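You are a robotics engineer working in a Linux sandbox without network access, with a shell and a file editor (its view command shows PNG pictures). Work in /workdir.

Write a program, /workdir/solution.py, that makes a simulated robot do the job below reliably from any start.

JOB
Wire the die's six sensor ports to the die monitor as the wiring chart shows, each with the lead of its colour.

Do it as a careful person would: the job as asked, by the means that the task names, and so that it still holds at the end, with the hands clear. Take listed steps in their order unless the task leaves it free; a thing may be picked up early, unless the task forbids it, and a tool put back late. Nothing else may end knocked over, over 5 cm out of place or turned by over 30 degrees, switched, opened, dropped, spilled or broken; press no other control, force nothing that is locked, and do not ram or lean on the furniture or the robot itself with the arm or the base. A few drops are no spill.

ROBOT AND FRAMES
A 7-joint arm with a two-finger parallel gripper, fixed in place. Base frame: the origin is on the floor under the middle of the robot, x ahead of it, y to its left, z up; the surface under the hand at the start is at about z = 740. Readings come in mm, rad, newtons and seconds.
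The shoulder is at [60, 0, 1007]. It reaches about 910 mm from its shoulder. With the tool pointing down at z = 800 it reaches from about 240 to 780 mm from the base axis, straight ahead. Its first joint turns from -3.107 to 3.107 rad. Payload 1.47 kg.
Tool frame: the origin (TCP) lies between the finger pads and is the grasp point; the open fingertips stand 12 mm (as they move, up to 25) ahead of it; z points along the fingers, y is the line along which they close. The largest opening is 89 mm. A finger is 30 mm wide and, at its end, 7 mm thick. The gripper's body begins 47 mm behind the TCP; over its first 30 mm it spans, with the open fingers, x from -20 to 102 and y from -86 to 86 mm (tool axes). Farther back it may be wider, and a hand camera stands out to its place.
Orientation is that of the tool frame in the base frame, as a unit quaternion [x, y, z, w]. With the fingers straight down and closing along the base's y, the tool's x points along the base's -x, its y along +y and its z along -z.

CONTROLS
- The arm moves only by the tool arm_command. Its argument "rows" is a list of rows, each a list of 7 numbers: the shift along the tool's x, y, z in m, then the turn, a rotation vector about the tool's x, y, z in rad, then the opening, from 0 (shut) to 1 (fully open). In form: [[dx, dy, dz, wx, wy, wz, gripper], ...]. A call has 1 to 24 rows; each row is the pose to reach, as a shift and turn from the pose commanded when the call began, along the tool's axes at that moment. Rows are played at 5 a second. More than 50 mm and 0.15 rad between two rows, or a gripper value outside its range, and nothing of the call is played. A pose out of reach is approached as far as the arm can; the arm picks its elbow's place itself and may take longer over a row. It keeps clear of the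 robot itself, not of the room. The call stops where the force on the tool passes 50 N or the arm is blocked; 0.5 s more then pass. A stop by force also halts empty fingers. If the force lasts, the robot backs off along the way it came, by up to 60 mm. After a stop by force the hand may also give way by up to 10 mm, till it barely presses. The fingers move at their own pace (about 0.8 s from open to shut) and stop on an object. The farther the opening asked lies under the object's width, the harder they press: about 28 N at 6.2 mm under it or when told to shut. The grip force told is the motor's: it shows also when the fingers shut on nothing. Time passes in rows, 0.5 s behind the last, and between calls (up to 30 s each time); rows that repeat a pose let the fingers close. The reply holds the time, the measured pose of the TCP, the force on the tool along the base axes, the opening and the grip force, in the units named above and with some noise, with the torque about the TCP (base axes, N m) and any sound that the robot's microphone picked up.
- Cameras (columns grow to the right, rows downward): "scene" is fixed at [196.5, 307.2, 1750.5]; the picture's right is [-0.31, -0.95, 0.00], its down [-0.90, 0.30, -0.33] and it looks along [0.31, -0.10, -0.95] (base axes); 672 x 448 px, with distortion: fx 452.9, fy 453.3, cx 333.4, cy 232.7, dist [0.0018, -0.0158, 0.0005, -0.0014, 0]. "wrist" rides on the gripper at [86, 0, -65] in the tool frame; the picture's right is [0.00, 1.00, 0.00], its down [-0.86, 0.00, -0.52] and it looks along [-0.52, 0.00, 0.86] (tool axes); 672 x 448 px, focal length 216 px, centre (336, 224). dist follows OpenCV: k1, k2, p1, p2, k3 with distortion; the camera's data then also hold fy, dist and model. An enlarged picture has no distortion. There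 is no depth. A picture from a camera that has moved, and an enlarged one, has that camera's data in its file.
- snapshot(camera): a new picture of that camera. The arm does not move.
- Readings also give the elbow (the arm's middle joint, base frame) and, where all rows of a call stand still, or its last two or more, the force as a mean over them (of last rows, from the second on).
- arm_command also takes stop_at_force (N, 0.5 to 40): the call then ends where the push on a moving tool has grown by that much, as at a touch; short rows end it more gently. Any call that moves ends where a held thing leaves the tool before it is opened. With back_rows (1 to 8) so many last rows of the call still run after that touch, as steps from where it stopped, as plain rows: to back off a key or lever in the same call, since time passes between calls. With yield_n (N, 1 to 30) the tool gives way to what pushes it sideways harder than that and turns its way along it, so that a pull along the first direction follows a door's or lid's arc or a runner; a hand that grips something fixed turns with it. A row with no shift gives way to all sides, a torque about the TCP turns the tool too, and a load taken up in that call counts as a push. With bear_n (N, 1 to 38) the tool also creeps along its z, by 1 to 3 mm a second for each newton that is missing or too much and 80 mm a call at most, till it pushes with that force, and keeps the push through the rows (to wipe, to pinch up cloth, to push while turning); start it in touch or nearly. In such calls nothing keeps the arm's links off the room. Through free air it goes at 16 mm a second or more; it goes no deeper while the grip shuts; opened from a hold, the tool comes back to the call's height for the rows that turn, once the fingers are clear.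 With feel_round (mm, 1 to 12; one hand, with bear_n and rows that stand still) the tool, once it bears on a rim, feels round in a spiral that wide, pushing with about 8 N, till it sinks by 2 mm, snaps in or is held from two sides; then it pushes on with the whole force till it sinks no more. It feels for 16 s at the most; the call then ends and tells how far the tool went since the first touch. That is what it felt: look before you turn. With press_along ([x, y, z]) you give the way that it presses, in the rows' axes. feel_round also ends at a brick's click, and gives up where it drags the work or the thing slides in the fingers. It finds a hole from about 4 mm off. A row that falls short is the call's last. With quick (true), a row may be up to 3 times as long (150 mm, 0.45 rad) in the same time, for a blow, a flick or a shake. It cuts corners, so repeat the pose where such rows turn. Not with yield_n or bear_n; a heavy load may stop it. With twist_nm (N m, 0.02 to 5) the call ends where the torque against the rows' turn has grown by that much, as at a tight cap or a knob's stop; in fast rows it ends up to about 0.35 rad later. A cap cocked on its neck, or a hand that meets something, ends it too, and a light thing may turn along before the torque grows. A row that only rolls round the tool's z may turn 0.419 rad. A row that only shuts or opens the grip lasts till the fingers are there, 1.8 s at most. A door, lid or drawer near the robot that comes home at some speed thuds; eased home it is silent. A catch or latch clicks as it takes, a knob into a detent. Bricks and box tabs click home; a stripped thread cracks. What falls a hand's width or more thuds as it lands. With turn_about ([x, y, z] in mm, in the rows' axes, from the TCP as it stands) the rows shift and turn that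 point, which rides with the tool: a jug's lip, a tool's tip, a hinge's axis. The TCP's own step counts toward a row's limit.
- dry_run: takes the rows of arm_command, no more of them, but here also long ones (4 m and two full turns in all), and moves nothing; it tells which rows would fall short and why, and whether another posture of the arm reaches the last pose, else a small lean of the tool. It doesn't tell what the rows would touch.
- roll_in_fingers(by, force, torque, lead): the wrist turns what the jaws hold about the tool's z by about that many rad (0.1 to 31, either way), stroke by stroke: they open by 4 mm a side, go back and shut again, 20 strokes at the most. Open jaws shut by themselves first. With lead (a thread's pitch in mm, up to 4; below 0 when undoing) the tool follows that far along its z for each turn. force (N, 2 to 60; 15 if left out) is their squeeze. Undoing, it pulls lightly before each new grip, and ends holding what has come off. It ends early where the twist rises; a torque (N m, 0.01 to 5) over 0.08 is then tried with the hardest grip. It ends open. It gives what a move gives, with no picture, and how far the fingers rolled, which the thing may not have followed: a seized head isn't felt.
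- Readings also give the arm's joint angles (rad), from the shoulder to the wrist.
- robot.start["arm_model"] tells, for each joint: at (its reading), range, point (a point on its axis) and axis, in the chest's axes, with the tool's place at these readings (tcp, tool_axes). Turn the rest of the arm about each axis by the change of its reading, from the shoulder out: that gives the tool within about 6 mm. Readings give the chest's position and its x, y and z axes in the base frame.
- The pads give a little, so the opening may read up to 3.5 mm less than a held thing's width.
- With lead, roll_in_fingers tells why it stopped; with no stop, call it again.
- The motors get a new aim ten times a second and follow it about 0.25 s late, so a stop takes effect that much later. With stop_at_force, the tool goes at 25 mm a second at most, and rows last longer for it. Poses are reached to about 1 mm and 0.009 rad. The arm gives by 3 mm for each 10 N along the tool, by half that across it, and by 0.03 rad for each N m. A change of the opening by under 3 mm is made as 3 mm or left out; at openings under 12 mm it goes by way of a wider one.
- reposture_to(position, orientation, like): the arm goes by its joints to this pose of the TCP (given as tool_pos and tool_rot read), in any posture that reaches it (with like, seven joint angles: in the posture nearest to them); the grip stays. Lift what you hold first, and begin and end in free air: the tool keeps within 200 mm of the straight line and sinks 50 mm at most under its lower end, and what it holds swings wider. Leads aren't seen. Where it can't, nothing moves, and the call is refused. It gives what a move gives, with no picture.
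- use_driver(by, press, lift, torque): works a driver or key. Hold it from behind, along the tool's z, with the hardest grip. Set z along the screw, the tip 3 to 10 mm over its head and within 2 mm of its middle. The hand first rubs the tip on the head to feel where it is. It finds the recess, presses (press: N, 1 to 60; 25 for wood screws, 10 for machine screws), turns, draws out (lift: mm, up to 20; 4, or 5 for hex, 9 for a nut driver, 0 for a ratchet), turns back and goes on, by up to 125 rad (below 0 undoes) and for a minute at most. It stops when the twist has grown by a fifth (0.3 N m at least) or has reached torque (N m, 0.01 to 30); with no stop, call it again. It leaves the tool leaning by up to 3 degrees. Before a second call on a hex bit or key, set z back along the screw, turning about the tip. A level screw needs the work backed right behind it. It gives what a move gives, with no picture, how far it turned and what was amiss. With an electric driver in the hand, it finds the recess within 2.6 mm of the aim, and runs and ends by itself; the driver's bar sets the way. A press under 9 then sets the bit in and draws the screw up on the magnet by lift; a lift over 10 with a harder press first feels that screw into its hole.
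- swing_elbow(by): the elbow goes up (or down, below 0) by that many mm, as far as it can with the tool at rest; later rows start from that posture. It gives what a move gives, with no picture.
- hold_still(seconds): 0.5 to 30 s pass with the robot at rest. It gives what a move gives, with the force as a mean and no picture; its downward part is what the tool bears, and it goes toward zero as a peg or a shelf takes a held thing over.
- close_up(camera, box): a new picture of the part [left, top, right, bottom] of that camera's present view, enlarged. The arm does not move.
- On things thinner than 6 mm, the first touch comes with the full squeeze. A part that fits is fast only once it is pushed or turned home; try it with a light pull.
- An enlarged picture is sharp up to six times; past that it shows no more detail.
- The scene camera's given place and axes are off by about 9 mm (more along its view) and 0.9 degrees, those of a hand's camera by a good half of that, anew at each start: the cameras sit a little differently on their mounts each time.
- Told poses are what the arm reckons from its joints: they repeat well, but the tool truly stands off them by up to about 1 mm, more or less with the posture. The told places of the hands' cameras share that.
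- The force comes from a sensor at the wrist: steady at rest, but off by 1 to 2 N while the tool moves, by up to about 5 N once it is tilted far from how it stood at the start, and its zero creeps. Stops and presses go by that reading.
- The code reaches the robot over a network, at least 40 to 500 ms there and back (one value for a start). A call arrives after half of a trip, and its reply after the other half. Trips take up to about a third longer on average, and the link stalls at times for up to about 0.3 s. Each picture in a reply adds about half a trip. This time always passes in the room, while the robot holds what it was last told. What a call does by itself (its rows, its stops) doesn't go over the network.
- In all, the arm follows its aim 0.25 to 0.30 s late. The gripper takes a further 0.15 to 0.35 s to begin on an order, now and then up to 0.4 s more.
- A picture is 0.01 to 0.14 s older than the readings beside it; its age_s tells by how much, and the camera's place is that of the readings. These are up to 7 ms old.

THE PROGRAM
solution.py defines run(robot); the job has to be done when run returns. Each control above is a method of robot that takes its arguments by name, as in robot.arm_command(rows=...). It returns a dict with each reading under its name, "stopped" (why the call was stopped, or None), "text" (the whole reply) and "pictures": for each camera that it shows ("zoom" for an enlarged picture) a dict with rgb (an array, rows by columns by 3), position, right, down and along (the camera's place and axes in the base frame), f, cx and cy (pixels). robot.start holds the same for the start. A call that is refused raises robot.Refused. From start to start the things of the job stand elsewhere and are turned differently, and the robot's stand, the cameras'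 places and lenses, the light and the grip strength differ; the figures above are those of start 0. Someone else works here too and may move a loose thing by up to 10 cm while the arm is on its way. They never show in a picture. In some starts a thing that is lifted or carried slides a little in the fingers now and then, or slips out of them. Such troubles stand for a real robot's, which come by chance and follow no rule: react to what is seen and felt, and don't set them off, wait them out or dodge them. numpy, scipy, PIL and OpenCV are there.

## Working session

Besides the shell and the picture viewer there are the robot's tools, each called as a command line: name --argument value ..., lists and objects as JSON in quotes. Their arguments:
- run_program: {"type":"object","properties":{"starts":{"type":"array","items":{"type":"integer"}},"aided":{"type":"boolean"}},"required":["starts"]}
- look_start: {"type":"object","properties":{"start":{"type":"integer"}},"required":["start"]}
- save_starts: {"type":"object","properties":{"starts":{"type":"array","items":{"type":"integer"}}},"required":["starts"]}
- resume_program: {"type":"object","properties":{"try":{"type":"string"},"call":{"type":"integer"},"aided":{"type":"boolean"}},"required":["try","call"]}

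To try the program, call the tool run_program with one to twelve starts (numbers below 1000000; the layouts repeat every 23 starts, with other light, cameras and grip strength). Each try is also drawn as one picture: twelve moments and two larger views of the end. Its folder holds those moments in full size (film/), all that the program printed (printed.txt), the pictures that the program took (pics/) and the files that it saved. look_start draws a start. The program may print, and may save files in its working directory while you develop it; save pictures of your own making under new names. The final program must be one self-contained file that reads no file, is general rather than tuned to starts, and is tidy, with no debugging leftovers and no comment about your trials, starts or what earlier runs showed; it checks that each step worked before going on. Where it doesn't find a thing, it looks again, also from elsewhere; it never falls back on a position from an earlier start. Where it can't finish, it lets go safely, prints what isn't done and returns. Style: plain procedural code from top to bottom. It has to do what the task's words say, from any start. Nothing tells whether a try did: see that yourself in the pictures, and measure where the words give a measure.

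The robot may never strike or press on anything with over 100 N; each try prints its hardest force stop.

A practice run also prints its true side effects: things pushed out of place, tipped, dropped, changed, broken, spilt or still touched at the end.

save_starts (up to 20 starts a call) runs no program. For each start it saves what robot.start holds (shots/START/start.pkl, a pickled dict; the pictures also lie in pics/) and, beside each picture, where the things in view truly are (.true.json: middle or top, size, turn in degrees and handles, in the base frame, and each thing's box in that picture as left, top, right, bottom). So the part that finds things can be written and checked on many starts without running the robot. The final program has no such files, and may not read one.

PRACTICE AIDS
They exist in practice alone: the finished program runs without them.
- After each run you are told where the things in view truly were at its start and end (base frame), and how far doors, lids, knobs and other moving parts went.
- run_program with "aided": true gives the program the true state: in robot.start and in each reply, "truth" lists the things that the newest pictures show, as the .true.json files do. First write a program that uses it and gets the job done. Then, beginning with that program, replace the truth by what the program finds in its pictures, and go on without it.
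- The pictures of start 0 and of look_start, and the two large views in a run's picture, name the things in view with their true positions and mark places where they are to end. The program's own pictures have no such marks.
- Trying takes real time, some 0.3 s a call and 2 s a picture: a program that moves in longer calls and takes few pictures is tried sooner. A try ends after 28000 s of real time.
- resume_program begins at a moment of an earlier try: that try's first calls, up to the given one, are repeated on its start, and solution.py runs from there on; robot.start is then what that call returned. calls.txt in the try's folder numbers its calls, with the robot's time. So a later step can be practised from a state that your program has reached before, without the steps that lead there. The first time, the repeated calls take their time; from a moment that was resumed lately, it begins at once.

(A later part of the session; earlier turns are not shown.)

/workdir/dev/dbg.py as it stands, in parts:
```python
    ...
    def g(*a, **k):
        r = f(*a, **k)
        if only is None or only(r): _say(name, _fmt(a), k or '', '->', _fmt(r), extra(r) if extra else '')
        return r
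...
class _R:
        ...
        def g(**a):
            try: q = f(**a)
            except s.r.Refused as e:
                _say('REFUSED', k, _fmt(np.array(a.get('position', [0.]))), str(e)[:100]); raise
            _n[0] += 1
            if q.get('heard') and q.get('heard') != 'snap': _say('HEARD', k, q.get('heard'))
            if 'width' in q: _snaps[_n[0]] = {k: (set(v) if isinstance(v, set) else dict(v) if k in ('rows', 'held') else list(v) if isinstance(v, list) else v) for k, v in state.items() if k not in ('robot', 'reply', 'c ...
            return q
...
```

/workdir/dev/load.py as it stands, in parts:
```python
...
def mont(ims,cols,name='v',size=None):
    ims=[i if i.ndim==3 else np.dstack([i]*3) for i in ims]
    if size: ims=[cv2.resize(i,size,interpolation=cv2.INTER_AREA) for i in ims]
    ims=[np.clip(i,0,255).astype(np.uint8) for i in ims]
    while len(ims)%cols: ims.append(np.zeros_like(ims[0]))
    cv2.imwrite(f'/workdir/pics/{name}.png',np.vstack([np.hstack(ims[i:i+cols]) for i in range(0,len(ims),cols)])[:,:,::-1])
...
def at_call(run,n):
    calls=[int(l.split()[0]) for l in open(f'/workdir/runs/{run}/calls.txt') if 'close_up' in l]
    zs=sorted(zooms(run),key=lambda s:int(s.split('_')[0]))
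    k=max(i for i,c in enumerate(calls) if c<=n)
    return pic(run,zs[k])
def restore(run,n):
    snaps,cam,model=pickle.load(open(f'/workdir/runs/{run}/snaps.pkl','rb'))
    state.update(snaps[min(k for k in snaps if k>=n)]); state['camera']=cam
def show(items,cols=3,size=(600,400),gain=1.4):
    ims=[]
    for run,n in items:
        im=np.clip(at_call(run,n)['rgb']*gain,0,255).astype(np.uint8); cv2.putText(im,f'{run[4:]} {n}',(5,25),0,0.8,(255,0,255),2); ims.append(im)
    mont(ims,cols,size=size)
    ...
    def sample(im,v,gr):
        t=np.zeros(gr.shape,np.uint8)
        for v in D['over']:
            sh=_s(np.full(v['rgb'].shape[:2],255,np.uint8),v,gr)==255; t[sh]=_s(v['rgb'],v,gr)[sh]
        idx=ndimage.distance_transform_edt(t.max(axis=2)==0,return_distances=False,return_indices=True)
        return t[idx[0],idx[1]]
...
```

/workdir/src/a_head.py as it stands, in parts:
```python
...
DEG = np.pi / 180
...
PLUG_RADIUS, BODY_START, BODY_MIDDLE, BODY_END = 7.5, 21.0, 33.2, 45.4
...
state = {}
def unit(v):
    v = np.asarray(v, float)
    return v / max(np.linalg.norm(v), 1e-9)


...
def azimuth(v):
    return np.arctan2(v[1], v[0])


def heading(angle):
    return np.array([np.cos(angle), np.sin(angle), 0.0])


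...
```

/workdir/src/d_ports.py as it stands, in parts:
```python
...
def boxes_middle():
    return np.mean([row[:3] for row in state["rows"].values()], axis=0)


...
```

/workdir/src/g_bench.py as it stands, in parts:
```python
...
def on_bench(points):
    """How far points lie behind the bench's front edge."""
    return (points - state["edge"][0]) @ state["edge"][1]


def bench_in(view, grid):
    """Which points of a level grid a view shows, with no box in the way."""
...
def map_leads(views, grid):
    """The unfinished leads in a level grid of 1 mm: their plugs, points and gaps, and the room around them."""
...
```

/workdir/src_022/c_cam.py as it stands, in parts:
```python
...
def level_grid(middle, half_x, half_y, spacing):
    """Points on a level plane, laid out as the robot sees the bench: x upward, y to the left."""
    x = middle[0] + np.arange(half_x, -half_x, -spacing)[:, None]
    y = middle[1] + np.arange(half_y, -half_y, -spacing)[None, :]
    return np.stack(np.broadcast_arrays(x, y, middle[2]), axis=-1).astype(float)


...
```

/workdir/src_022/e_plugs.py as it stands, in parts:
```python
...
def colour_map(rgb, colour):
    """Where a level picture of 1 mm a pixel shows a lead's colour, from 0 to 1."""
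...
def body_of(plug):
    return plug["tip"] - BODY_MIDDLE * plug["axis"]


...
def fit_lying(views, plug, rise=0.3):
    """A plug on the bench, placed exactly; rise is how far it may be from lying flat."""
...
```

run_program --starts '[46,47,50,58,60,63,65,66]'

```text
start 46: the program ran to its end; ended at 1236 s after 562 calls; force stops 0; side effects: none; picture: runs/023_start46/film.png
truly, at the start (base frame, mm): yellow lead middle [527.0, 75.0, 743.0]; yellow plug middle [537.0, 347.0, 747.0], turned -2.0 degrees; yellow plug middle [517.0, -196.0, 747.0], turned 178.0 degrees; blue lead middle [430.0, 137.0, 743.0]; blue plug middle [430.0, 389.0, 747.0], turned -180.0 degrees; blue plug middle [430.0, -114.0, 747.0], turned 0.0 degrees; red lead middle [655.0, 239.0, 743.0]; red plug middle [700.0, 507.0, 747.0], turned -10.0 degrees; red plug middle [608.0, -28.0, 747.0], turned 170.0 degrees; green lead middle [492.0, 265.0, 743.0]; green plug middle [482.0, 517.0, 747.0], turned 2.0 degrees; green plug middle [502.0, 14.0, 747.0], turned -177.0 degrees; white lead middle [590.0, 144.0, 743.0]; white plug middle [591.0, 396.0, 747.0], turned -1.0 degrees; white plug middle [589.0, -108.0, 747.0], turned -180.0 degrees; orange lead middle [476.0, 115.0, 743.0]
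truly, at the end (base frame, mm): yellow lead middle [781.0, 138.0, 847.0]; yellow plug middle [703.0, 244.0, 808.0], turned 16.0 degrees; yellow plug middle [681.0, 79.0, 808.0], turned -177.0 degrees; blue lead middle [765.0, 185.0, 850.0]; blue plug middle [722.0, 350.0, 808.0], turned -15.0 degrees; blue plug middle [679.0, 44.0, 808.0], turned -179.0 degrees; red lead middle [768.0, 57.0, 856.0]; red plug middle [691.0, 173.0, 808.0], turned 87.0 degrees; red plug middle [677.0, 8.0, 808.0], turned 111.0 degrees; green lead middle [715.0, 162.0, 843.0]; green plug middle [714.0, 316.0, 809.0], turned 19.0 degrees; green plug middle [676.0, -28.0, 808.0], turned -110.0 degrees; white lead middle [747.0, 56.0, 846.0]; white plug middle [697.0, 208.0, 809.0], turned 2.0 degrees; white plug middle [674.0, -64.0, 808.0], turned 166.0 degrees; orange lead middle [754.0, 77.0, 842.0]
All six leads are plugged in as the chart shows.
plugged 12 bad 1 real 875

start 47: the program ran to its end; ended at 1140 s after 593 calls; force stops 1, the hardest at 50 N; side effects: none; picture: runs/023_start47/film.png
truly, at the start (base frame, mm): yellow lead middle [405.0, 170.0, 743.0]; yellow plug middle [387.0, 441.0, 747.0], turned 4.0 degrees; yellow plug middle [424.0, -102.0, 747.0], turned -176.0 degrees; blue lead middle [268.0, 225.0, 743.0]; blue plug middle [271.0, 477.0, 747.0], turned 180.0 degrees; blue plug middle [266.0, -27.0, 747.0], turned -1.0 degrees; red lead middle [509.0, 187.0, 742.0]; red plug middle [474.0, 457.0, 747.0], turned -172.0 degrees; red plug middle [547.0, -82.0, 748.0], turned 33.0 degrees; green lead middle [336.0, 327.0, 744.0]; green plug middle [319.0, 577.0, 747.0], turned -176.0 degrees; green plug middle [315.0, 81.0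, 747.0], turned -18.0 degrees; white lead middle [428.0, 320.0, 743.0]; white plug middle [416.0, 571.0, 747.0], turned 3.0 degrees; white plug middle [441.0, 68.0, 747.0], turned -177.0 degrees; orange lead middle [348.0, 216.0, 744.0]
truly, at the end (base frame, mm): yellow lead middle [642.0, 286.0, 855.0]; blue lead middle [613.0, 310.0, 849.0]; red lead middle [503.0, 188.0, 745.0]; red plug middle [546.0, -60.0, 747.0], turned -108.0 degrees; green lead middle [336.0, 327.0, 744.0]; green plug middle [322.0, 79.0, 748.0], turned -12.0 degrees; white lead middle [630.0, 204.0, 851.0]; white plug middle [574.0, 42.0, 811.0], turned -120.0 degrees; orange lead middle [348.0, 221.0, 744.0]; orange plug middle [365.0, -49.0, 747.0], turned 9.0 degrees; sensor die middle [590.0, 99.0, 767.0], turned -80.0 degrees; wiring chart middle [791.0, 235.0, 873.0], turned -98.0 degrees
aborted
plugged 6 bad 5 real 654

start 50: the program ran to its end; ended at 1378 s after 642 calls; force stops 0; side effects: none; picture: runs/023_start50/film.png
truly, at the start (base frame, mm): yellow lead middle [383.0, 219.0, 743.0]; yellow plug middle [382.0, 489.0, 747.0], turned -179.0 degrees; yellow plug middle [386.0, -52.0, 747.0], turned 180.0 degrees; blue lead middle [264.0, 237.0, 743.0]; blue plug middle [253.0, 488.0, 747.0], turned -177.0 degrees; blue plug middle [276.0, -15.0, 747.0], turned 2.0 degrees; red lead middle [505.0, 290.0, 743.0]; red plug middle [546.0, 559.0, 747.0], turned -8.0 degrees; red plug middle [466.0, 21.0, 747.0], turned 171.0 degrees; green lead middle [407.0, 345.0, 745.0]; green plug middle [469.0, 587.0, 747.0], turned -2.0 degrees; green plug middle [357.0, 102.0, 747.0], turned -176.0 degrees; white lead middle [420.0, 340.0, 743.0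]; white plug middle [426.0, 589.0, 747.0], turned -10.0 degrees; white plug middle [413.0, 90.0, 747.0], turned 178.0 degrees; orange lead middle [341.0, 126.0, 743.0]
truly, at the end (base frame, mm): yellow lead middle [655.0, 259.0, 842.0]; yellow plug middle [574.0, 348.0, 808.0], turned 27.0 degrees; yellow plug middle [554.0, 183.0, 808.0], turned -147.0 degrees; blue lead middle [640.0, 296.0, 843.0]; blue plug middle [590.0, 455.0, 808.0], turned -14.0 degrees; blue plug middle [554.0, 147.0, 808.0], turned -168.0 degrees; red lead middle [648.0, 208.0, 849.0]; red plug middle [563.0, 277.0, 808.0], turned 10.0 degrees; red plug middle [554.0, 111.0, 808.0], turned -157.0 degrees; green lead middle [606.0, 256.0, 827.0]; green plug middle [585.0, 419.0, 809.0], turned 54.0 degrees; green plug middle [554.0, 75.0, 808.0], turned -64.0 degrees; white lead middle [635.0, 169.0, 843.0]; white plug middle [569.0, 312.0, 809.0], turned 33.0 degrees; white plug middle [554.0, 39.0, 808.0], turned -180.0 degrees; orange lead middle [616.0, 179.0, 831.0]
All six leads are plugged in as the chart shows.
plugged 12 bad 2 real 921

start 58: the program ran to its end; ended at 1277 s after 526 calls; force stops 0; side effects: none; picture: runs/023_start58/film.png
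truly, at the start (base frame, mm): yellow lead middle [386.0, 230.0, 743.0]; yellow plug middle [386.0, 502.0, 747.0], turned 0.0 degrees; yellow plug middle [386.0, -42.0, 747.0], turned -180.0 degrees; blue lead middle [293.0, 139.0, 743.0]; blue plug middle [277.0, 390.0, 747.0], turned 4.0 degrees; blue plug middle [309.0, -113.0, 747.0], turned -176.0 degrees; red lead middle [483.0, 294.0, 744.0]; red plug middle [473.0, 562.0, 747.0], turned -5.0 degrees; red plug middle [470.0, 27.0, 747.0], turned 168.0 degrees; green lead middle [309.0, 320.0, 748.0]; green plug middle [279.0, 563.0, 747.0], turned 173.0 degrees; green plug middle [358.0, 78.0, 747.0], turned 0.0 degrees; white lead middle [466.0, 178.0, 743.0]; white plug middle [492.0, 426.0, 747.0], turned 0.0 degrees; white plug middle [446.0, -72.0, 747.0], turned 175.0 degrees; orange lead middle [320.0, 352.0, 743.0]
truly, at the end (base frame, mm): yellow lead middle [598.0, 241.0, 867.0]; yellow plug middle [576.0, 359.0, 808.0], turned 31.0 degrees; yellow plug middle [560.0, 198.0, 808.0], turned -102.0 degrees; blue lead middle [621.0, 324.0, 837.0]; blue plug middle [563.0, 467.0, 808.0], turned 27.0 degrees; blue plug middle [557.0, 162.0, 808.0], turned -123.0 degrees; red lead middle [626.0, 240.0, 811.0]; red plug middle [585.0, 288.0, 808.0], turned 18.0 degrees; red plug middle [553.0, 127.0, 808.0], turned -61.0 degrees; green lead middle [609.0, 272.0, 845.0]; green plug middle [567.0, 431.0, 808.0], turned 21.0 degrees; green plug middle [550.0, 91.0, 808.0], turned -91.0 degrees; white lead middle [597.0, 194.0, 864.0]; white plug middle [580.0, 324.0, 808.0], turned 27.0 degrees; white plug middle [546.0, 55.0, 809.0], turned -73.0 degrees; orange lead middle [582.0, 203.0, 836.0]
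All six leads are plugged in as the chart shows.
plugged 12 bad 0 real 877

start 60: the program ran to its end; ended at 1078 s after 515 calls; force stops 0; side effects: none; picture: runs/023_start60/film.png
truly, at the start (base frame, mm): yellow lead middle [440.0, 240.0, 743.0]; yellow plug middle [440.0, 512.0, 747.0], turned 0.0 degrees; yellow plug middle [440.0, -31.0, 747.0], turned 180.0 degrees; blue lead middle [329.0, 215.0, 743.0]; blue plug middle [330.0, 467.0, 747.0], turned -180.0 degrees; blue plug middle [329.0, -37.0, 747.0], turned 0.0 degrees; red lead middle [546.0, 353.0, 743.0]; red plug middle [506.0, 590.0, 747.0], turned 178.0 degrees; red plug middle [731.0, 282.0, 747.0], turned 117.0 degrees; green lead middle [397.0, 299.0, 743.0]; green plug middle [401.0, 551.0, 747.0], turned -1.0 degrees; green plug middle [394.0, 47.0, 747.0], turned 180.0 degrees; white lead middle [481.0, 172.0, 743.0]; white plug middle [471.0, 424.0, 747.0], turned 4.0 degrees; white plug middle [499.0, -78.0, 747.0], turned -169.0 degrees; orange lead middle [375.0, 152.0, 743.0]
truly, at the end (base frame, mm): yellow lead middle [625.0, 246.0, 871.0]; yellow plug middle [590.0, 362.0, 808.0], turned 24.0 degrees; yellow plug middle [585.0, 183.0, 808.0], turned -113.0 degrees; blue lead middle [648.0, 320.0, 850.0]; blue plug middle [592.0, 470.0, 808.0], turned 23.0 degrees; blue plug middle [592.0, 148.0, 808.0], turned -131.0 degrees; red lead middle [666.0, 224.0, 806.0]; red plug middle [591.0, 289.0, 809.0], turned -5.0 degrees; red plug middle [599.0, 113.0, 808.0], turned -23.0 degrees; green lead middle [600.0, 277.0, 846.0]; green plug middle [590.0, 434.0, 809.0], turned 40.0 degrees; green plug middle [605.0, 78.0, 808.0], turned -114.0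 degrees; white lead middle [599.0, 209.0, 836.0]; white plug middle [590.0, 325.0, 809.0], turned 33.0 degrees; white plug middle [612.0, 42.0, 808.0], turned -99.0 degrees; orange lead middle [656.0, 214.0, 859.0]
All six leads are plugged in as the chart shows.
plugged 12 bad 0 real 824

start 63: the program ran to its end; ended at 1570 s after 691 calls; force stops 0; side effects: none; picture: runs/023_start63/film.png
truly, at the start (base frame, mm): yellow lead middle [472.0, 387.0, 743.0]; yellow plug middle [451.0, 658.0, 747.0], turned -176.0 degrees; yellow plug middle [488.0, 117.0, 747.0], turned -176.0 degrees; blue lead middle [354.0, 255.0, 743.0]; blue plug middle [348.0, 506.0, 747.0], turned -177.0 degrees; blue plug middle [357.0, 3.0, 747.0], turned 1.0 degrees; red lead middle [568.0, 312.0, 743.0]; red plug middle [611.0, 568.0, 748.0], turned -8.0 degrees; red plug middle [563.0, 46.0, 747.0], turned 176.0 degrees; green lead middle [463.0, 293.0, 744.0]; green plug middle [515.0, 536.0, 747.0], turned 160.0 degrees; green plug middle [449.0, 42.0, 747.0], turned -2.0 degrees; white lead middle [581.0, 398.0, 743.0]; white plug middle [642.0, 642.0, 747.0], turned 166.0 degrees; white plug middle [537.0, 150.0, 747.0], turned -7.0 degrees; orange lead middle [378.0, 352.0, 743.0]
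truly, at the end (base frame, mm): yellow lead middle [728.0, 300.0, 850.0]; yellow plug middle [644.0, 400.0, 809.0], turned 28.0 degrees; yellow plug middle [631.0, 218.0, 808.0], turned -148.0 degrees; blue lead middle [696.0, 354.0, 845.0]; blue plug middle [655.0, 507.0, 808.0], turned 17.0 degrees; blue plug middle [632.0, 182.0, 808.0], turned -128.0 degrees; red lead middle [666.0, 244.0, 829.0]; red plug middle [636.0, 328.0, 808.0], turned -41.0 degrees; red plug middle [631.0, 146.0, 808.0], turned 128.0 degrees; green lead middle [630.0, 308.0, 814.0]; green plug middle [650.0, 472.0, 809.0], turned 20.0 degrees; green plug middle [633.0, 111.0, 809.0], turned -51.0 degrees; white lead middle [708.0, 214.0, 845.0]; white plug middle [640.0, 364.0, 809.0], turned -56.0 degrees; white plug middle [632.0, 74.0, 808.0], turned -136.0 degrees; orange lead middle [697.0, 232.0, 843.0]
All six leads are plugged in as the chart shows.
plugged 12 bad 1 real 1086

start 65: the program ran to its end; ended at 336 s after 155 calls; force stops 0; side effects: none; picture: runs/023_start65/film.png
truly, at the start (base frame, mm): yellow lead middle [441.0, 340.0, 743.0]; yellow plug middle [451.0, 608.0, 747.0], turned -13.0 degrees; yellow plug middle [439.0, 69.0, 747.0], turned 178.0 degrees; blue lead middle [314.0, 283.0, 743.0]; blue plug middle [321.0, 535.0, 747.0], turned 179.0 degrees; blue plug middle [308.0, 31.0, 747.0], turned -2.0 degrees; red lead middle [517.0, 319.0, 743.0]; red plug middle [518.0, 591.0, 747.0], turned 0.0 degrees; red plug middle [513.0, 47.0, 747.0], turned 180.0 degrees; green lead middle [407.0, 257.0, 743.0]; green plug middle [409.0, 508.0, 747.0], turned -1.0 degrees; green plug middle [405.0, 5.0, 747.0], turned -180.0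 degrees; white lead middle [534.0, 201.0, 744.0]; white plug middle [727.0, 263.0, 770.0], turned 32.0 degrees; white plug middle [470.0, -7.0, 747.0], turned 4.0 degrees; orange lead middle [377.0, 321.0, 743.0]
truly, at the end (base frame, mm): yellow lead middle [442.0, 331.0, 743.0]; yellow plug middle [447.0, 601.0, 748.0], turned -4.0 degrees; yellow plug middle [435.0, 61.0, 748.0], turned 170.0 degrees; blue lead middle [314.0, 283.0, 743.0]; blue plug middle [321.0, 535.0, 747.0], turned 179.0 degrees; blue plug middle [308.0, 31.0, 747.0], turned -2.0 degrees; red lead middle [517.0, 319.0, 743.0]; red plug middle [518.0, 591.0, 747.0], turned 0.0 degrees; red plug middle [513.0, 47.0, 747.0], turned 179.0 degrees; green lead middle [407.0, 257.0, 743.0]; green plug middle [408.0, 508.0, 747.0], turned 0.0 degrees; green plug middle [403.0, 5.0, 747.0], turned 179.0 degrees; white lead middle [486.0, 0.0, 777.0]; white plug middle [290.0, -68.0, 747.0], turned -106.0 degrees; white plug middle [581.0, 81.0, 809.0], turned -160.0 degrees; orange lead middle [377.0, 321.0, 743.0]
aborted
plugged 1 bad 5 real 173

start 66: the program ran to its end; ended at 1193 s after 537 calls; force stops 0; side effects: none; picture: runs/023_start66/film.png
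truly, at the start (base frame, mm): yellow lead middle [485.0, 201.0, 743.0]; yellow plug middle [486.0, 473.0, 747.0], turned 0.0 degrees; yellow plug middle [485.0, -71.0, 747.0], turned 180.0 degrees; blue lead middle [355.0, 122.0, 744.0]; blue plug middle [379.0, 371.0, 748.0], turned -24.0 degrees; blue plug middle [351.0, -128.0, 747.0], turned 177.0 degrees; red lead middle [568.0, 180.0, 743.0]; red plug middle [569.0, 451.0, 747.0], turned 0.0 degrees; red plug middle [564.0, -92.0, 747.0], turned 179.0 degrees; green lead middle [451.0, 195.0, 743.0]; green plug middle [451.0, 447.0, 747.0], turned 0.0 degrees; green plug middle [450.0, -56.0, 747.0], turned -180.0 degrees; white lead middle [530.0, 120.0, 743.0]; white plug middle [533.0, 372.0, 747.0], turned -1.0 degrees; white plug middle [527.0, -131.0, 747.0], turned 180.0 degrees; orange lead middle [378.0, 240.0, 743.0]
truly, at the end (base frame, mm): yellow lead middle [655.0, 213.0, 834.0]; yellow plug middle [653.0, 321.0, 808.0], turned 32.0 degrees; yellow plug middle [633.0, 136.0, 808.0], turned -156.0 degrees; blue lead middle [712.0, 253.0, 847.0]; blue plug middle [671.0, 427.0, 808.0], turned -2.0 degrees; blue plug middle [633.0, 100.0, 808.0], turned 180.0 degrees; red lead middle [722.0, 173.0, 842.0]; red plug middle [642.0, 250.0, 808.0], turned 30.0 degrees; red plug middle [632.0, 64.0, 808.0], turned -73.0 degrees; green lead middle [697.0, 202.0, 849.0]; green plug middle [666.0, 391.0, 809.0], turned 20.0 degrees; green plug middle [632.0, 28.0, 808.0], turned 179.0 degrees; white lead middle [705.0, 148.0, 852.0]; white plug middle [648.0, 284.0, 809.0], turned 31.0 degrees; white plug middle [631.0, -8.0, 808.0], turned -127.0 degrees; orange lead middle [642.0, 145.0, 825.0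]
All six leads are plugged in as the chart shows.
plugged 12 bad 0 real 814
```

```bash
cd /workdir && cp solution.py sol_023.py && python3 dev/lg.py 023_start47,023_start65; python3 dev/lg.py 023_start46,023_start50,023_start63 | cut -c1-200
```

```text
== 023_start47
47 glide [491.3 67.2 785.4] pos [476. 66.2 785.2] F [-29.2, -2.3, 9.6] w 0.0 stop
48 glide [491.3 67.2 785.4] pos [477.2 67.2 785.1] F [0.1, -0.5, 0.0] w 0.0 stop the force on the tool changed by as much a
50 shove (die, -26.88) -> None
85 glide [497.3 62. 785.8] pos [481.7 60.7 785.2] F [-30.2, -2.4, 11.7] w 0.0 stop
87 glide [462.7 57.9 799.3] pos [477.7 61.2 800.2] F [0.1, -0.2, 0.0] w 0.0 stop
88 shove (die, -31.04) -> None
123 glide [519. 6.2 784.9] pos [503.5 4.1 785.1] F [-30.7, -1.9, 11.9] w 0.0 stop
124 glide [519. 6.2 784.9] pos [504. 4.2 784.9] F [0.3, -0.7, -0.2] w 0.0 stop the force on the tool passed its limit at
126 shove (die, -85.00) -> None
162 glide [521.4 5.4 785.4] pos [512.5 2.8 783.9] F [-2.3, -0.8, 1.2] w 0.0 stop the force on the tool changed by as much a
164 shove (die, -85.00) -> None
199 glide [528.7 4. 785.1] pos [513.5 1.1 785.] F [-31.9, -4.2, 11.9] w 0.0 stop
200 glide [528.7 4. 785.1] pos [515.1 1.6 783.5] F [0.2, 0.0, -0.1] w 0.0 stop the force on the tool changed by as much a
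202 shove (die, -85.00) -> None
232 blue [267 -19] -90 OK | 273 blue [414 472] 142
286 spread ([408.8 472. 764.5], [-0.56 0. 0.]) -> None
307 blue [379 495] 120 OK | 346 white [415 571] 90 OK | 387 white [354 24] -128
400 spread ([360.1 32.8 768.5], [0.85 -0.44 0.]) -> None OK | 436 yellow [374 430] 97 OK | 477 yellow [436 -15] -105
488 REFUSED reposture_to [462.6 151.3 892.4] it found no way there; nothing moved OK | 513 red [547 -75] -75
523 glide [398.1 134.3 1025.5] pos [452.1 58.2 944.9] F [0.9, 1.7, -3.6] w 14.7 stop the force on the tool changed by as much a
523 carry ([398.1 134.3 1025.5], [1.77 -0. 0.]) -> False pos [452.1 58.2 944.9] F [0.9, 1.7, -3.6] w 14.7 stop the force on the tool changed by as much a heard None
529 hoist ([487.1 452.2 747.]) -> False
534 red [557 -69] -53
544 glide [398.1 136.4 1025.5] pos [451.3 65.2 945.7] F [1.6, 1.8, -4.8] w 14.7 stop the force on the tool changed by as much a
544 carry ([398.1 136.4 1025.5], [2.23 0. -0.14]) -> False pos [451.3 65.2 945.7] F [1.6, 1.8, -4.8] w 14.7 stop the force on the tool changed by as much a heard None
550 hoist ([488.1 451.2 747.]) -> False
555 red [547 -67] -45
565 glide [398.1 139.1 1025.5] pos [451.7 65.5 942.9] F [2.0, 2.1, -4.9] w 14.7 stop the force on the tool changed by as much a
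565 carry ([398.1 139.1 1025.5], [2.52 0. -0.15]) -> False pos [451.7 65.5 942.9] F [2.0, 2.1, -4.9] w 14.7 stop the force on the tool changed by as much a heard None
571 hoist ([488.1 452.2 747.]) -> False
576 red [544 -66] -38
586 glide [398.1 145.3 1025.5] pos [443.7 78. 949.2] F [0.8, 1.9, -4.2] w 14.7 stop the force on the tool changed by as much a
586 carry ([398.1 145.3 1025.5], [2.63 -0.43 -0.]) -> False pos [443.7 78. 949.2] F [0.8, 1.9, -4.2] w 14.7 stop the force on the tool changed by as much a heard None
592 hoist ([487.1 453.2 747.]) -> False
== 023_start65
42 white [468 -4] -83 OK | 81 white [398 393] 150
85 look_closely (<white [398.3 393.8 747.6] 150>) -> (None, )
85 take (<white [398.3 393.8 747.6] 150>) -> False pos [404.8 389.8 874.] F [0.5, 0.2, 0.3] w 23.3 stop heard None
90 white [398 393] 150
94 look_closely (<white [398. 393.8 747.6] 150>) -> (None, )
94 take (<white [398. 393.8 747.6] 150>) -> False pos [404.7 389.8 874.1] F [0.6, 0.1, 0.2] w 22.9 stop heard None
99 white [462 344] 144 cab=1
112 spread ([463.3 348.8 765.1], [-0.64 0. 0.]) -> None
128 tug (, <white [462.6 344.8 747.6] 144 cab=1.00>) -> None
133 white [291 -70] 165
137 look_closely (<white [291.1 -70.7 747.6] 165>) -> (None, )
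137 take (<white [291.1 -70.7 747.6] 165>) -> False pos [298.1 -72.5 873.7] F [0.4, -0.1, -0.2] w 22.9 stop heard None
142 white [295 -73] 165
146 look_closely (<white [295.9 -73.2 747.6] 165>) -> (None, )
146 take (<white [295.9 -73.2 747.6] 165>) -> False pos [303.6 -75.3 874.4] F [0.6, 0.2, -0.2] w 22.9 stop heard None
151 white [293 -72] 165
155 look_closely (<white [293.9 -72.7 747.6] 165>) -> (None, )
155 take (<white [293.9 -72.7 747.6] 165>) -> False pos [301.4 -74.5 874.5] F [0.1, 0.1, -0.1] w 23.3 stop heard None
== 023_start46
39 orange [478 -149] -90 OK | 79 orange [479 252] 135 OK | 117 green [483 511] 90 OK | 161 green [529 10] -135
174 spread ([521.8 8.2 765.], [0.63 0. 0.]) -> None OK | 216 blue [431 -108] -90 OK | 256 blue [533 387] 120 OK | 296 white [590 -103] -90 OK | 338 white [500 235] 120 OK
376 yellow [539 338] 82 OK | 419 yellow [483 -84] -135
430 REFUSED reposture_to [589.2 68.3 890.4] it found no way there; nothing moved OK | 457 red [609 -21] -98
483 red [513 383] 120 OK | 523 red [471 -172] -143 OK
== 023_start50
47 shove (monitor, 85.00) -> None
85 shove (monitor, 85.00) -> None
115 orange [385 -136] -83 OK | 155 orange [353 330] 127 OK | 191 green [468 588] 82 OK | 234 green [378 130] -135
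249 see_held () -> False [-21.6 -0.9 36.6] tilt 25.5 match 0.81
251 plug_in (die) -> False
263 green [337 125] -128 OK | 299 blue [273 -7] -90 OK | 340 blue [362 442] 142
353 spread ([367.2 440.4 769.2], [-0.68 -0.44 0.]) -> None OK | 391 white [427 587] 82
395 look_closely (<white [427.4 587.7 747.7] 82>) -> (None, )
395 take (<white [427.4 587.7 747.7] 82>) -> False pos [426.4 580.2 874.] F [0.6, -0.3, 0.4] w 22.7 stop heard None
400 white [415 95] -98 OK | 439 white [360 330] 135
452 spread ([367.2 324.5 769.2], [-0.74 -0.44 0.]) -> None OK | 488 yellow [391 485] 82 OK | 531 yellow [337 33] -135
542 REFUSED reposture_to [468.3 150. 890.4] it found no way there; nothing moved OK | 566 red [466 27] -98 OK | 605 red [360 440] 135 OK
== 023_start63
50 glide [535.9 494.4 799.5] pos [546.9 486.5 799.8] F [0.5, -0.2, -0.8] w 0.0 stop
51 shove (monitor, 85.00) -> None
90 shove (monitor, 85.00) -> None
121 orange [400 90] -90 OK | 162 orange [451 389] 112 OK | 202 green [508 533] 68 OK | 247 green [473 175] -113 OK
279 REFUSED reposture_to [384.2 273.1 1097.2] it found no way there; nothing moved
283 blue [350 499] 90 OK | 327 blue [431 215] -128 OK | 363 white [541 153] -90 OK | 404 white [435 369] 127 OK | 443 yellow [451 650] 90
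485 push False 3.5@[0.3 -1.3 -4.6]/9N 6.7@[0. -1.3 -11.2]/22N OK | 519 yellow [427 61] -128
552 push False 4.0@[0.2 -0.8 -5.2]/10N 1.5@[0.5 -0.8 -6.7]/22N OK | 584 red [563 53] -90
610 red [434 20] -90 OK | 652 red [449 458] 112 OK
```

```bash
cd /workdir && grep -h "survey_ports" runs/023_start47/log.txt runs/023_start50/log.txt runs/023_start63/log.txt | cut -c1-12,70-230; cd dev && python3 - <<'EOF'
from load import *
ims=[]
run='023_start47'
ns=[int(l.split()[0]) for l in open(f'/workdir/runs/{run}/log.txt') if ' survey_bench ' in l]
print(ns)
for n in (ns[1],ns[3],ns[6],534):
    restore(run,n); m=boxes_middle(); g=level_grid([m[0]-40,m[1]-110,743],140,230,0.65); top=np.zeros(g.shape,np.uint8)
    for k in (n,n-1):
        v=at_call(run,k); sh=sample(np.full(v['rgb'].shape[:2],255,np.uint8),v,g)==255; top[sh]=sample(v['rgb'],v,g)[sh]
    ims.append(top*1.3)
mont(ims,2)
EOF
```

```text
25 33s surve([536.7  95.7 792.8   2.    0.1], [551.4 384.9 789.1   1.9  -0.2])')
75 100s surv'([542.   95.4 792.4   2.9  -0.2], [551.5 385.1 788.9   1.9  -0.1])')
113 157s sur '([556.5  95.5 792.    5.8  -0. ], [551.5 385.4 788.5   2.   -0. ])')
151 211s sur '([557.9  95.1 792.2   6.4   0.1], [551.6 385.2 788.7   1.9  -0.2])')
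189 266s sur '([562.2  94.8 791.7   8.3   0.1], [551.4 385.1 789.    1.9  -0.4])')
227 323s sur '([564.9  95.1 791.4   9.6  -0. ], [551.5 385.1 788.9   1.9  -0.1])')
25 37s surve6]', '([554.5  92.3 789.6  -0.4  -0.2], [554.3 360.1 793.2   5.    1. ])')
72 107s surv05]', '([554.5  92.3 789.6  -0.3  -0.1], [568.2 364.2 791.9  -1.3  -0.1])')
110 166s sur.07]', '([554.6  92.3 789.6  -0.4  -0.4], [577.5 365.4 790.2  -8.6  -0.2])')
26 39s surve([632.5 128.4 789.1   0.5   0.2], [629.1 411.6 791.8   4.5   1.8])')
77 120s surv'([632.4 128.4 789.3   0.5   0.2], [637.6 415.2 791.9   0.7  -0.1])')
116 186s sur '([632.5 128.4 789.3   0.5   0.4], [646.8 418.2 789.5  -6.   -0.2])')
[31, 42, 80, 118, 156, 194, 232, 273, 307, 346, 387, 436, 477, 513, 534, 555, 576]
```

View /workdir/pics/v.png

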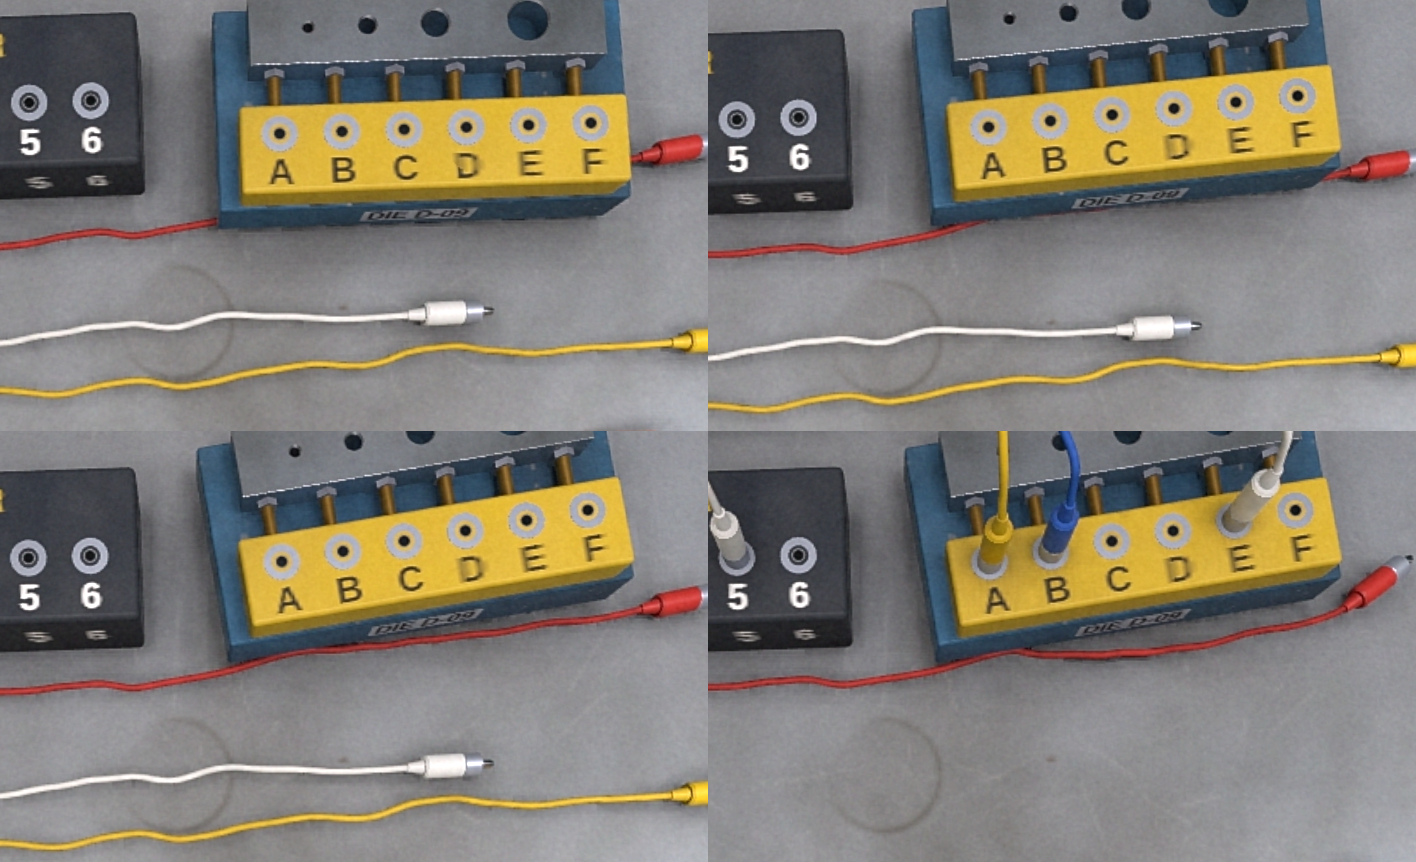

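```bash
cd /workdir/dev && cat > t_close.py <<'EOF'
from load import *
ims=[]
for run,n,col,b,az in (('023_start65',85,'white',(398.3,393.8),150),('023_start65',137,'white',(291.1,-70.7),165),('023_start50',395,'white',(427.4,587.7),82)):
    restore(run,n); v=at_call(run,n); b=np.array([*b,state['bench']+7.5])
    g=level_grid(b,110,110,1.0); sc=map_leads([v],g); top=sample(v['rgb'],v,g)
    print(state['grey'],[(body_of(p).round(),round(azimuth(p['axis'])/DEG),round(p['score'],2),fit_lying([v],p,2.0)['share']) for p in sc['plugs'][col]])
    seen=bench_in(v,g)&(on_bench(g)>6); t2=top.copy(); t2[~seen]=np.median(top[seen],axis=0)
    ims+=[cv2.resize(v['rgb'],(440,440)),cv2.resize(t2,(440,440)),cv2.resize(colour_map(t2,col)*seen*255,(440,440))]
mont(ims,3)
EOF
python3 t_close.py
```

```text
[0.93 1.   1.  ] []
[0.93 1.   1.  ] []
[0.95 1.   1.01] []
```

View /workdir/pics/v.png

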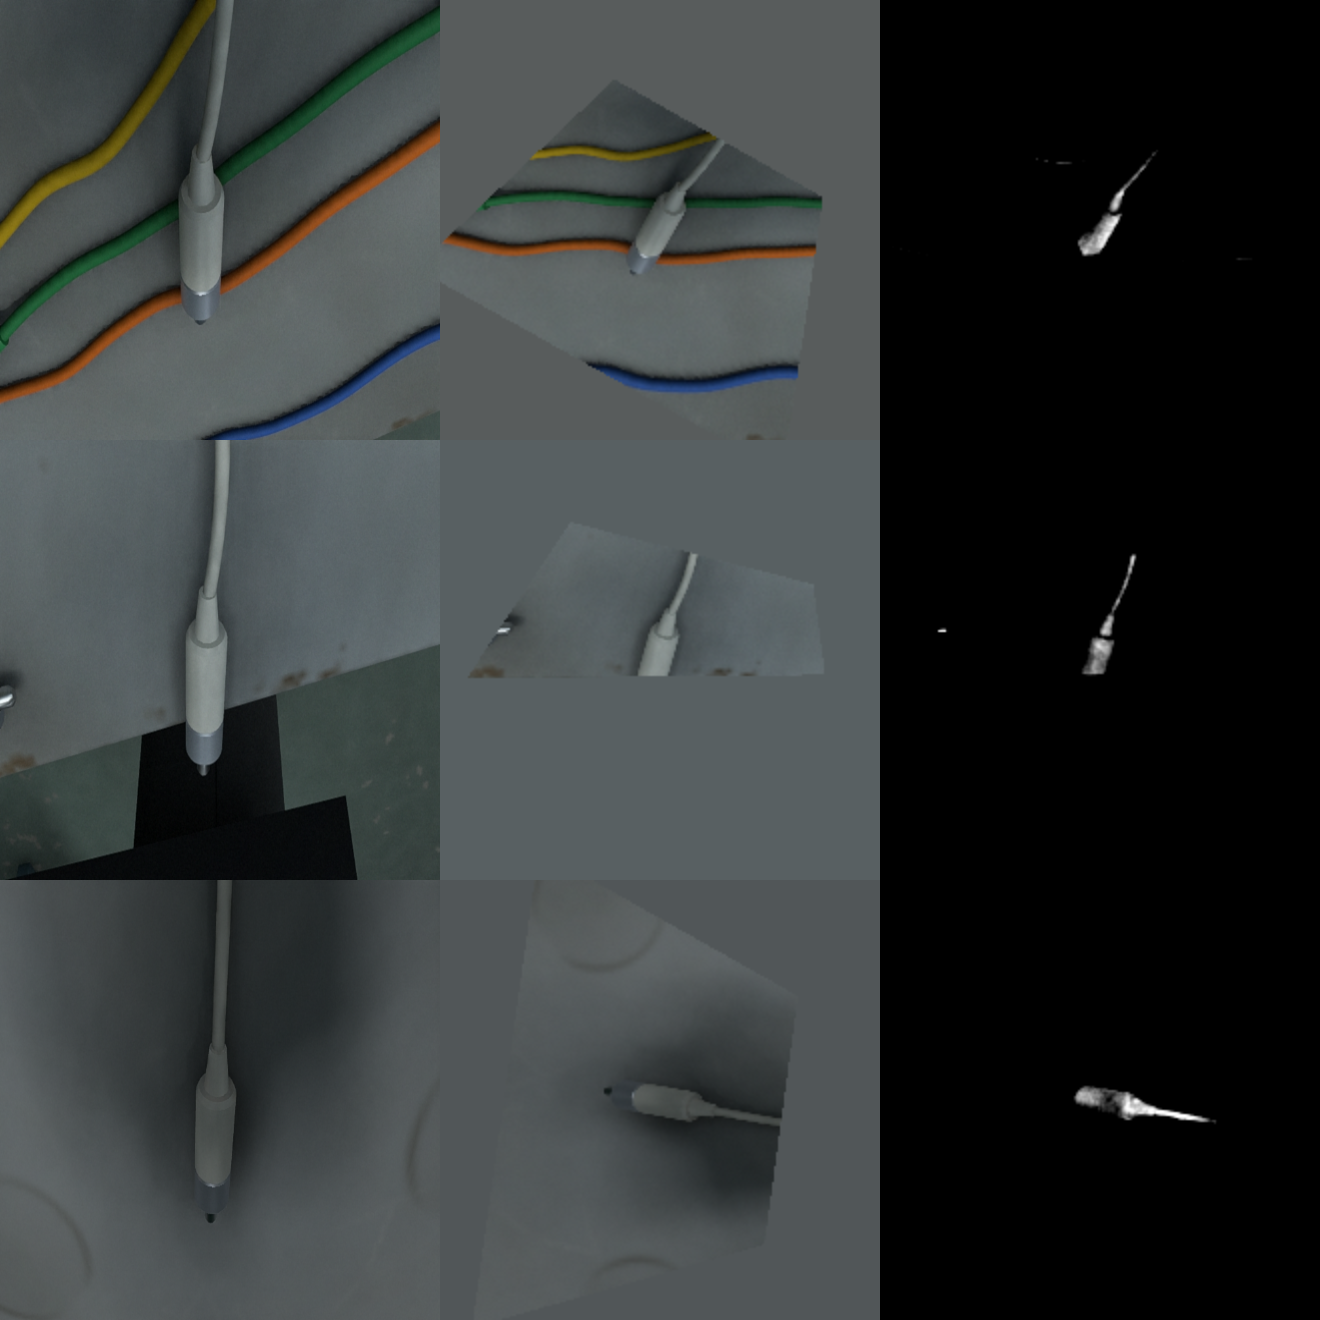

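```bash
cd /workdir/dev && cat > t_close2.py <<'EOF'
from load import *
import re,time
def parse(s):
    m=re.search(r'<(\w+) \[\s*([-\d.]+)\s+([-\d.]+)\s+([-\d.]+)\s*\] (-?\d+) ([^>]*)>',s)
    if not m: return None
    ax=heading(float(m[5])*DEG); return {'colour':m[1],'tip':np.array([float(m[i]) for i in (2,3,4)])+BODY_MIDDLE*ax,'axis':ax,'cable':'cab' in m[6]}
if __name__=='__main__':
  E=[]
  for f in sorted(glob.glob('/workdir/runs/02[23]_*/log.txt')):
    run=f.split('/')[3]; planned=None; out=[]
    for l in open(f):
        n=int(l.split()[0])
        if ' land ' in l and run.startswith('023'): planned=np.array(re.search(r'\(\[(.*?)\]',l)[1].split(),float); port=np.array(re.search(r', \[(.*?)\]',l)[1].split(),float)
        if ' choose ' in l and planned is not None:
            p=parse(l); d=body_of(p)-planned; u=unit((planned-port)*[1,1,0]); out.append('%+.0f/%+.0f'%(d[0],d@u)); planned=None
        if ' look_closely ' in l:
            a,b=l.split('->'); p,q=parse(a),parse(b)
            if p['cable']: continue
            restore(run,n); v=at_call(run,n); r=fit_lying([v],p,2.0)
            if q is None: print(run,n,'NONE',body_of(p).round(),'->',body_of(r).round(1),round(azimuth(r['axis'])/DEG),round(r['share'],2))
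            else: E.append((np.linalg.norm(body_of(p)-body_of(q)),np.linalg.norm(body_of(r)-body_of(q)),r['share']))
    if out: print(run,out)
  E=np.array(E); print(len(E),np.percentile(E[:,0],[50,90,100])); print(E[(E[:,1]>1.5)].round(2))
EOF
time python3 t_close2.py
```

```text
022_start3 521 NONE [342. 383. 747.] -> [343.  387.  747.4] 158 0.22
022_start3 530 NONE [344. 380. 747.] -> [342.7 376.2 747.4] 158 0.26
022_start3 539 NONE [345. 376. 747.] -> [344.9 375.4 747.4] 157 0.26
023_start46 ['+20/-28', '+47/-72', '+28/-57', '+30/-84', '+14/-33', '+50/-23', '+4/-19']
023_start47 ['+44/-76', '+36/-65', '+27/-31']
023_start50 395 NONE [427. 588. 748.] -> [426.5 583.  747.8] 81 0.91
023_start50 ['+34/-46', '+45/-75', '+51/-77', '+50/-79', '+15/-36', '+21/-47']
023_start58 ['+30/-56', '+27/-20', '+42/-62', '+8/-23', '+45/-71', '+14/-30']
023_start60 ['+24/-33', '+22/-77', '+26/-70', '+22/-69', '+43/-78', '+22/-37']
023_start63 ['+43/-36', '+46/-84', '+19/-62', '+27/-75', '+7/-28', '+27/-434', '+42/-69']
023_start65 85 NONE [398. 394. 748.] -> [398.2 393.2 748.8] 152 0.96
023_start65 94 NONE [398. 394. 748.] -> [399.4 392.8 750.4] 151 1.0
023_start65 137 NONE [291. -71. 748.] -> [294.  -69.4 747.1] 164 1.0
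023_start65 146 NONE [296. -73. 748.] -> [294.3 -69.3 747.4] 165 0.96Traceback (most recent call last):
  File "/workdir/dev/t_close2.py", line 19, in <module>
    restore(run,n); v=at_call(run,n); r=fit_lying([v],p,2.0)
    ~~~~~~~^^^^^^^
  File "/workdir/dev/load.py", line 36, in restore
    state.update(snaps[min(k for k in snaps if k>=n)]); state['camera']=cam
                       ~~~^^^^^^^^^^^^^^^^^^^^^^^^^^
ValueError: min() iterable argument is empty

real	0m8.486s
user	0m7.968s
sys	0m0.633s
```

```bash
cd /workdir/dev && sed -i 's/restore(run,n); v=at_call(run,n); r=fit/restore(run,n-1); v=at_call(run,n); r=fit/' t_close2.py && python3 t_close2.py | tail -32; python3 - <<'EOF'
from load import *
show([('022_start3',521),('022_start3',530),('022_start3',516)],3,size=(500,333))
EOF
```

```text
022_start3 521 NONE [342. 383. 747.] -> [343.  387.  747.4] 158 0.22
022_start3 530 NONE [344. 380. 747.] -> [342.7 376.2 747.4] 158 0.26
022_start3 539 NONE [345. 376. 747.] -> [344.9 375.4 747.4] 157 0.26
023_start46 ['+20/-28', '+47/-72', '+28/-57', '+30/-84', '+14/-33', '+50/-23', '+4/-19']
023_start47 ['+44/-76', '+36/-65', '+27/-31']
023_start50 395 NONE [427. 588. 748.] -> [426.5 583.  747.8] 81 0.91
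023_start50 ['+34/-46', '+45/-75', '+51/-77', '+50/-79', '+15/-36', '+21/-47']
023_start58 ['+30/-56', '+27/-20', '+42/-62', '+8/-23', '+45/-71', '+14/-30']
023_start60 ['+24/-33', '+22/-77', '+26/-70', '+22/-69', '+43/-78', '+22/-37']
023_start63 ['+43/-36', '+46/-84', '+19/-62', '+27/-75', '+7/-28', '+27/-434', '+42/-69']
023_start65 85 NONE [398. 394. 748.] -> [398.2 393.2 748.8] 152 0.96
023_start65 94 NONE [398. 394. 748.] -> [399.4 392.8 750.4] 151 1.0
023_start65 137 NONE [291. -71. 748.] -> [294.  -69.4 747.1] 164 1.0
023_start65 146 NONE [296. -73. 748.] -> [294.3 -69.3 747.4] 165 0.96
023_start65 155 NONE [294. -73. 748.] -> [294.4 -69.4 747.4] 165 0.96
023_start65 ['+42/-68']
023_start66 ['+50/-88', '+50/-73', '+41/-49', '+35/-66', '+40/-61', '+25/-42']
169 [ 2.21  3.94 17.88]
[[14.72 14.06  0.04]
 [ 8.14  9.39  0.35]
 [12.17  2.03  0.39]
 [17.88 19.43  0.26]
 [ 1.37  1.51  0.91]
 [ 2.2   2.62  1.  ]
 [ 1.57  2.72  1.  ]]
```

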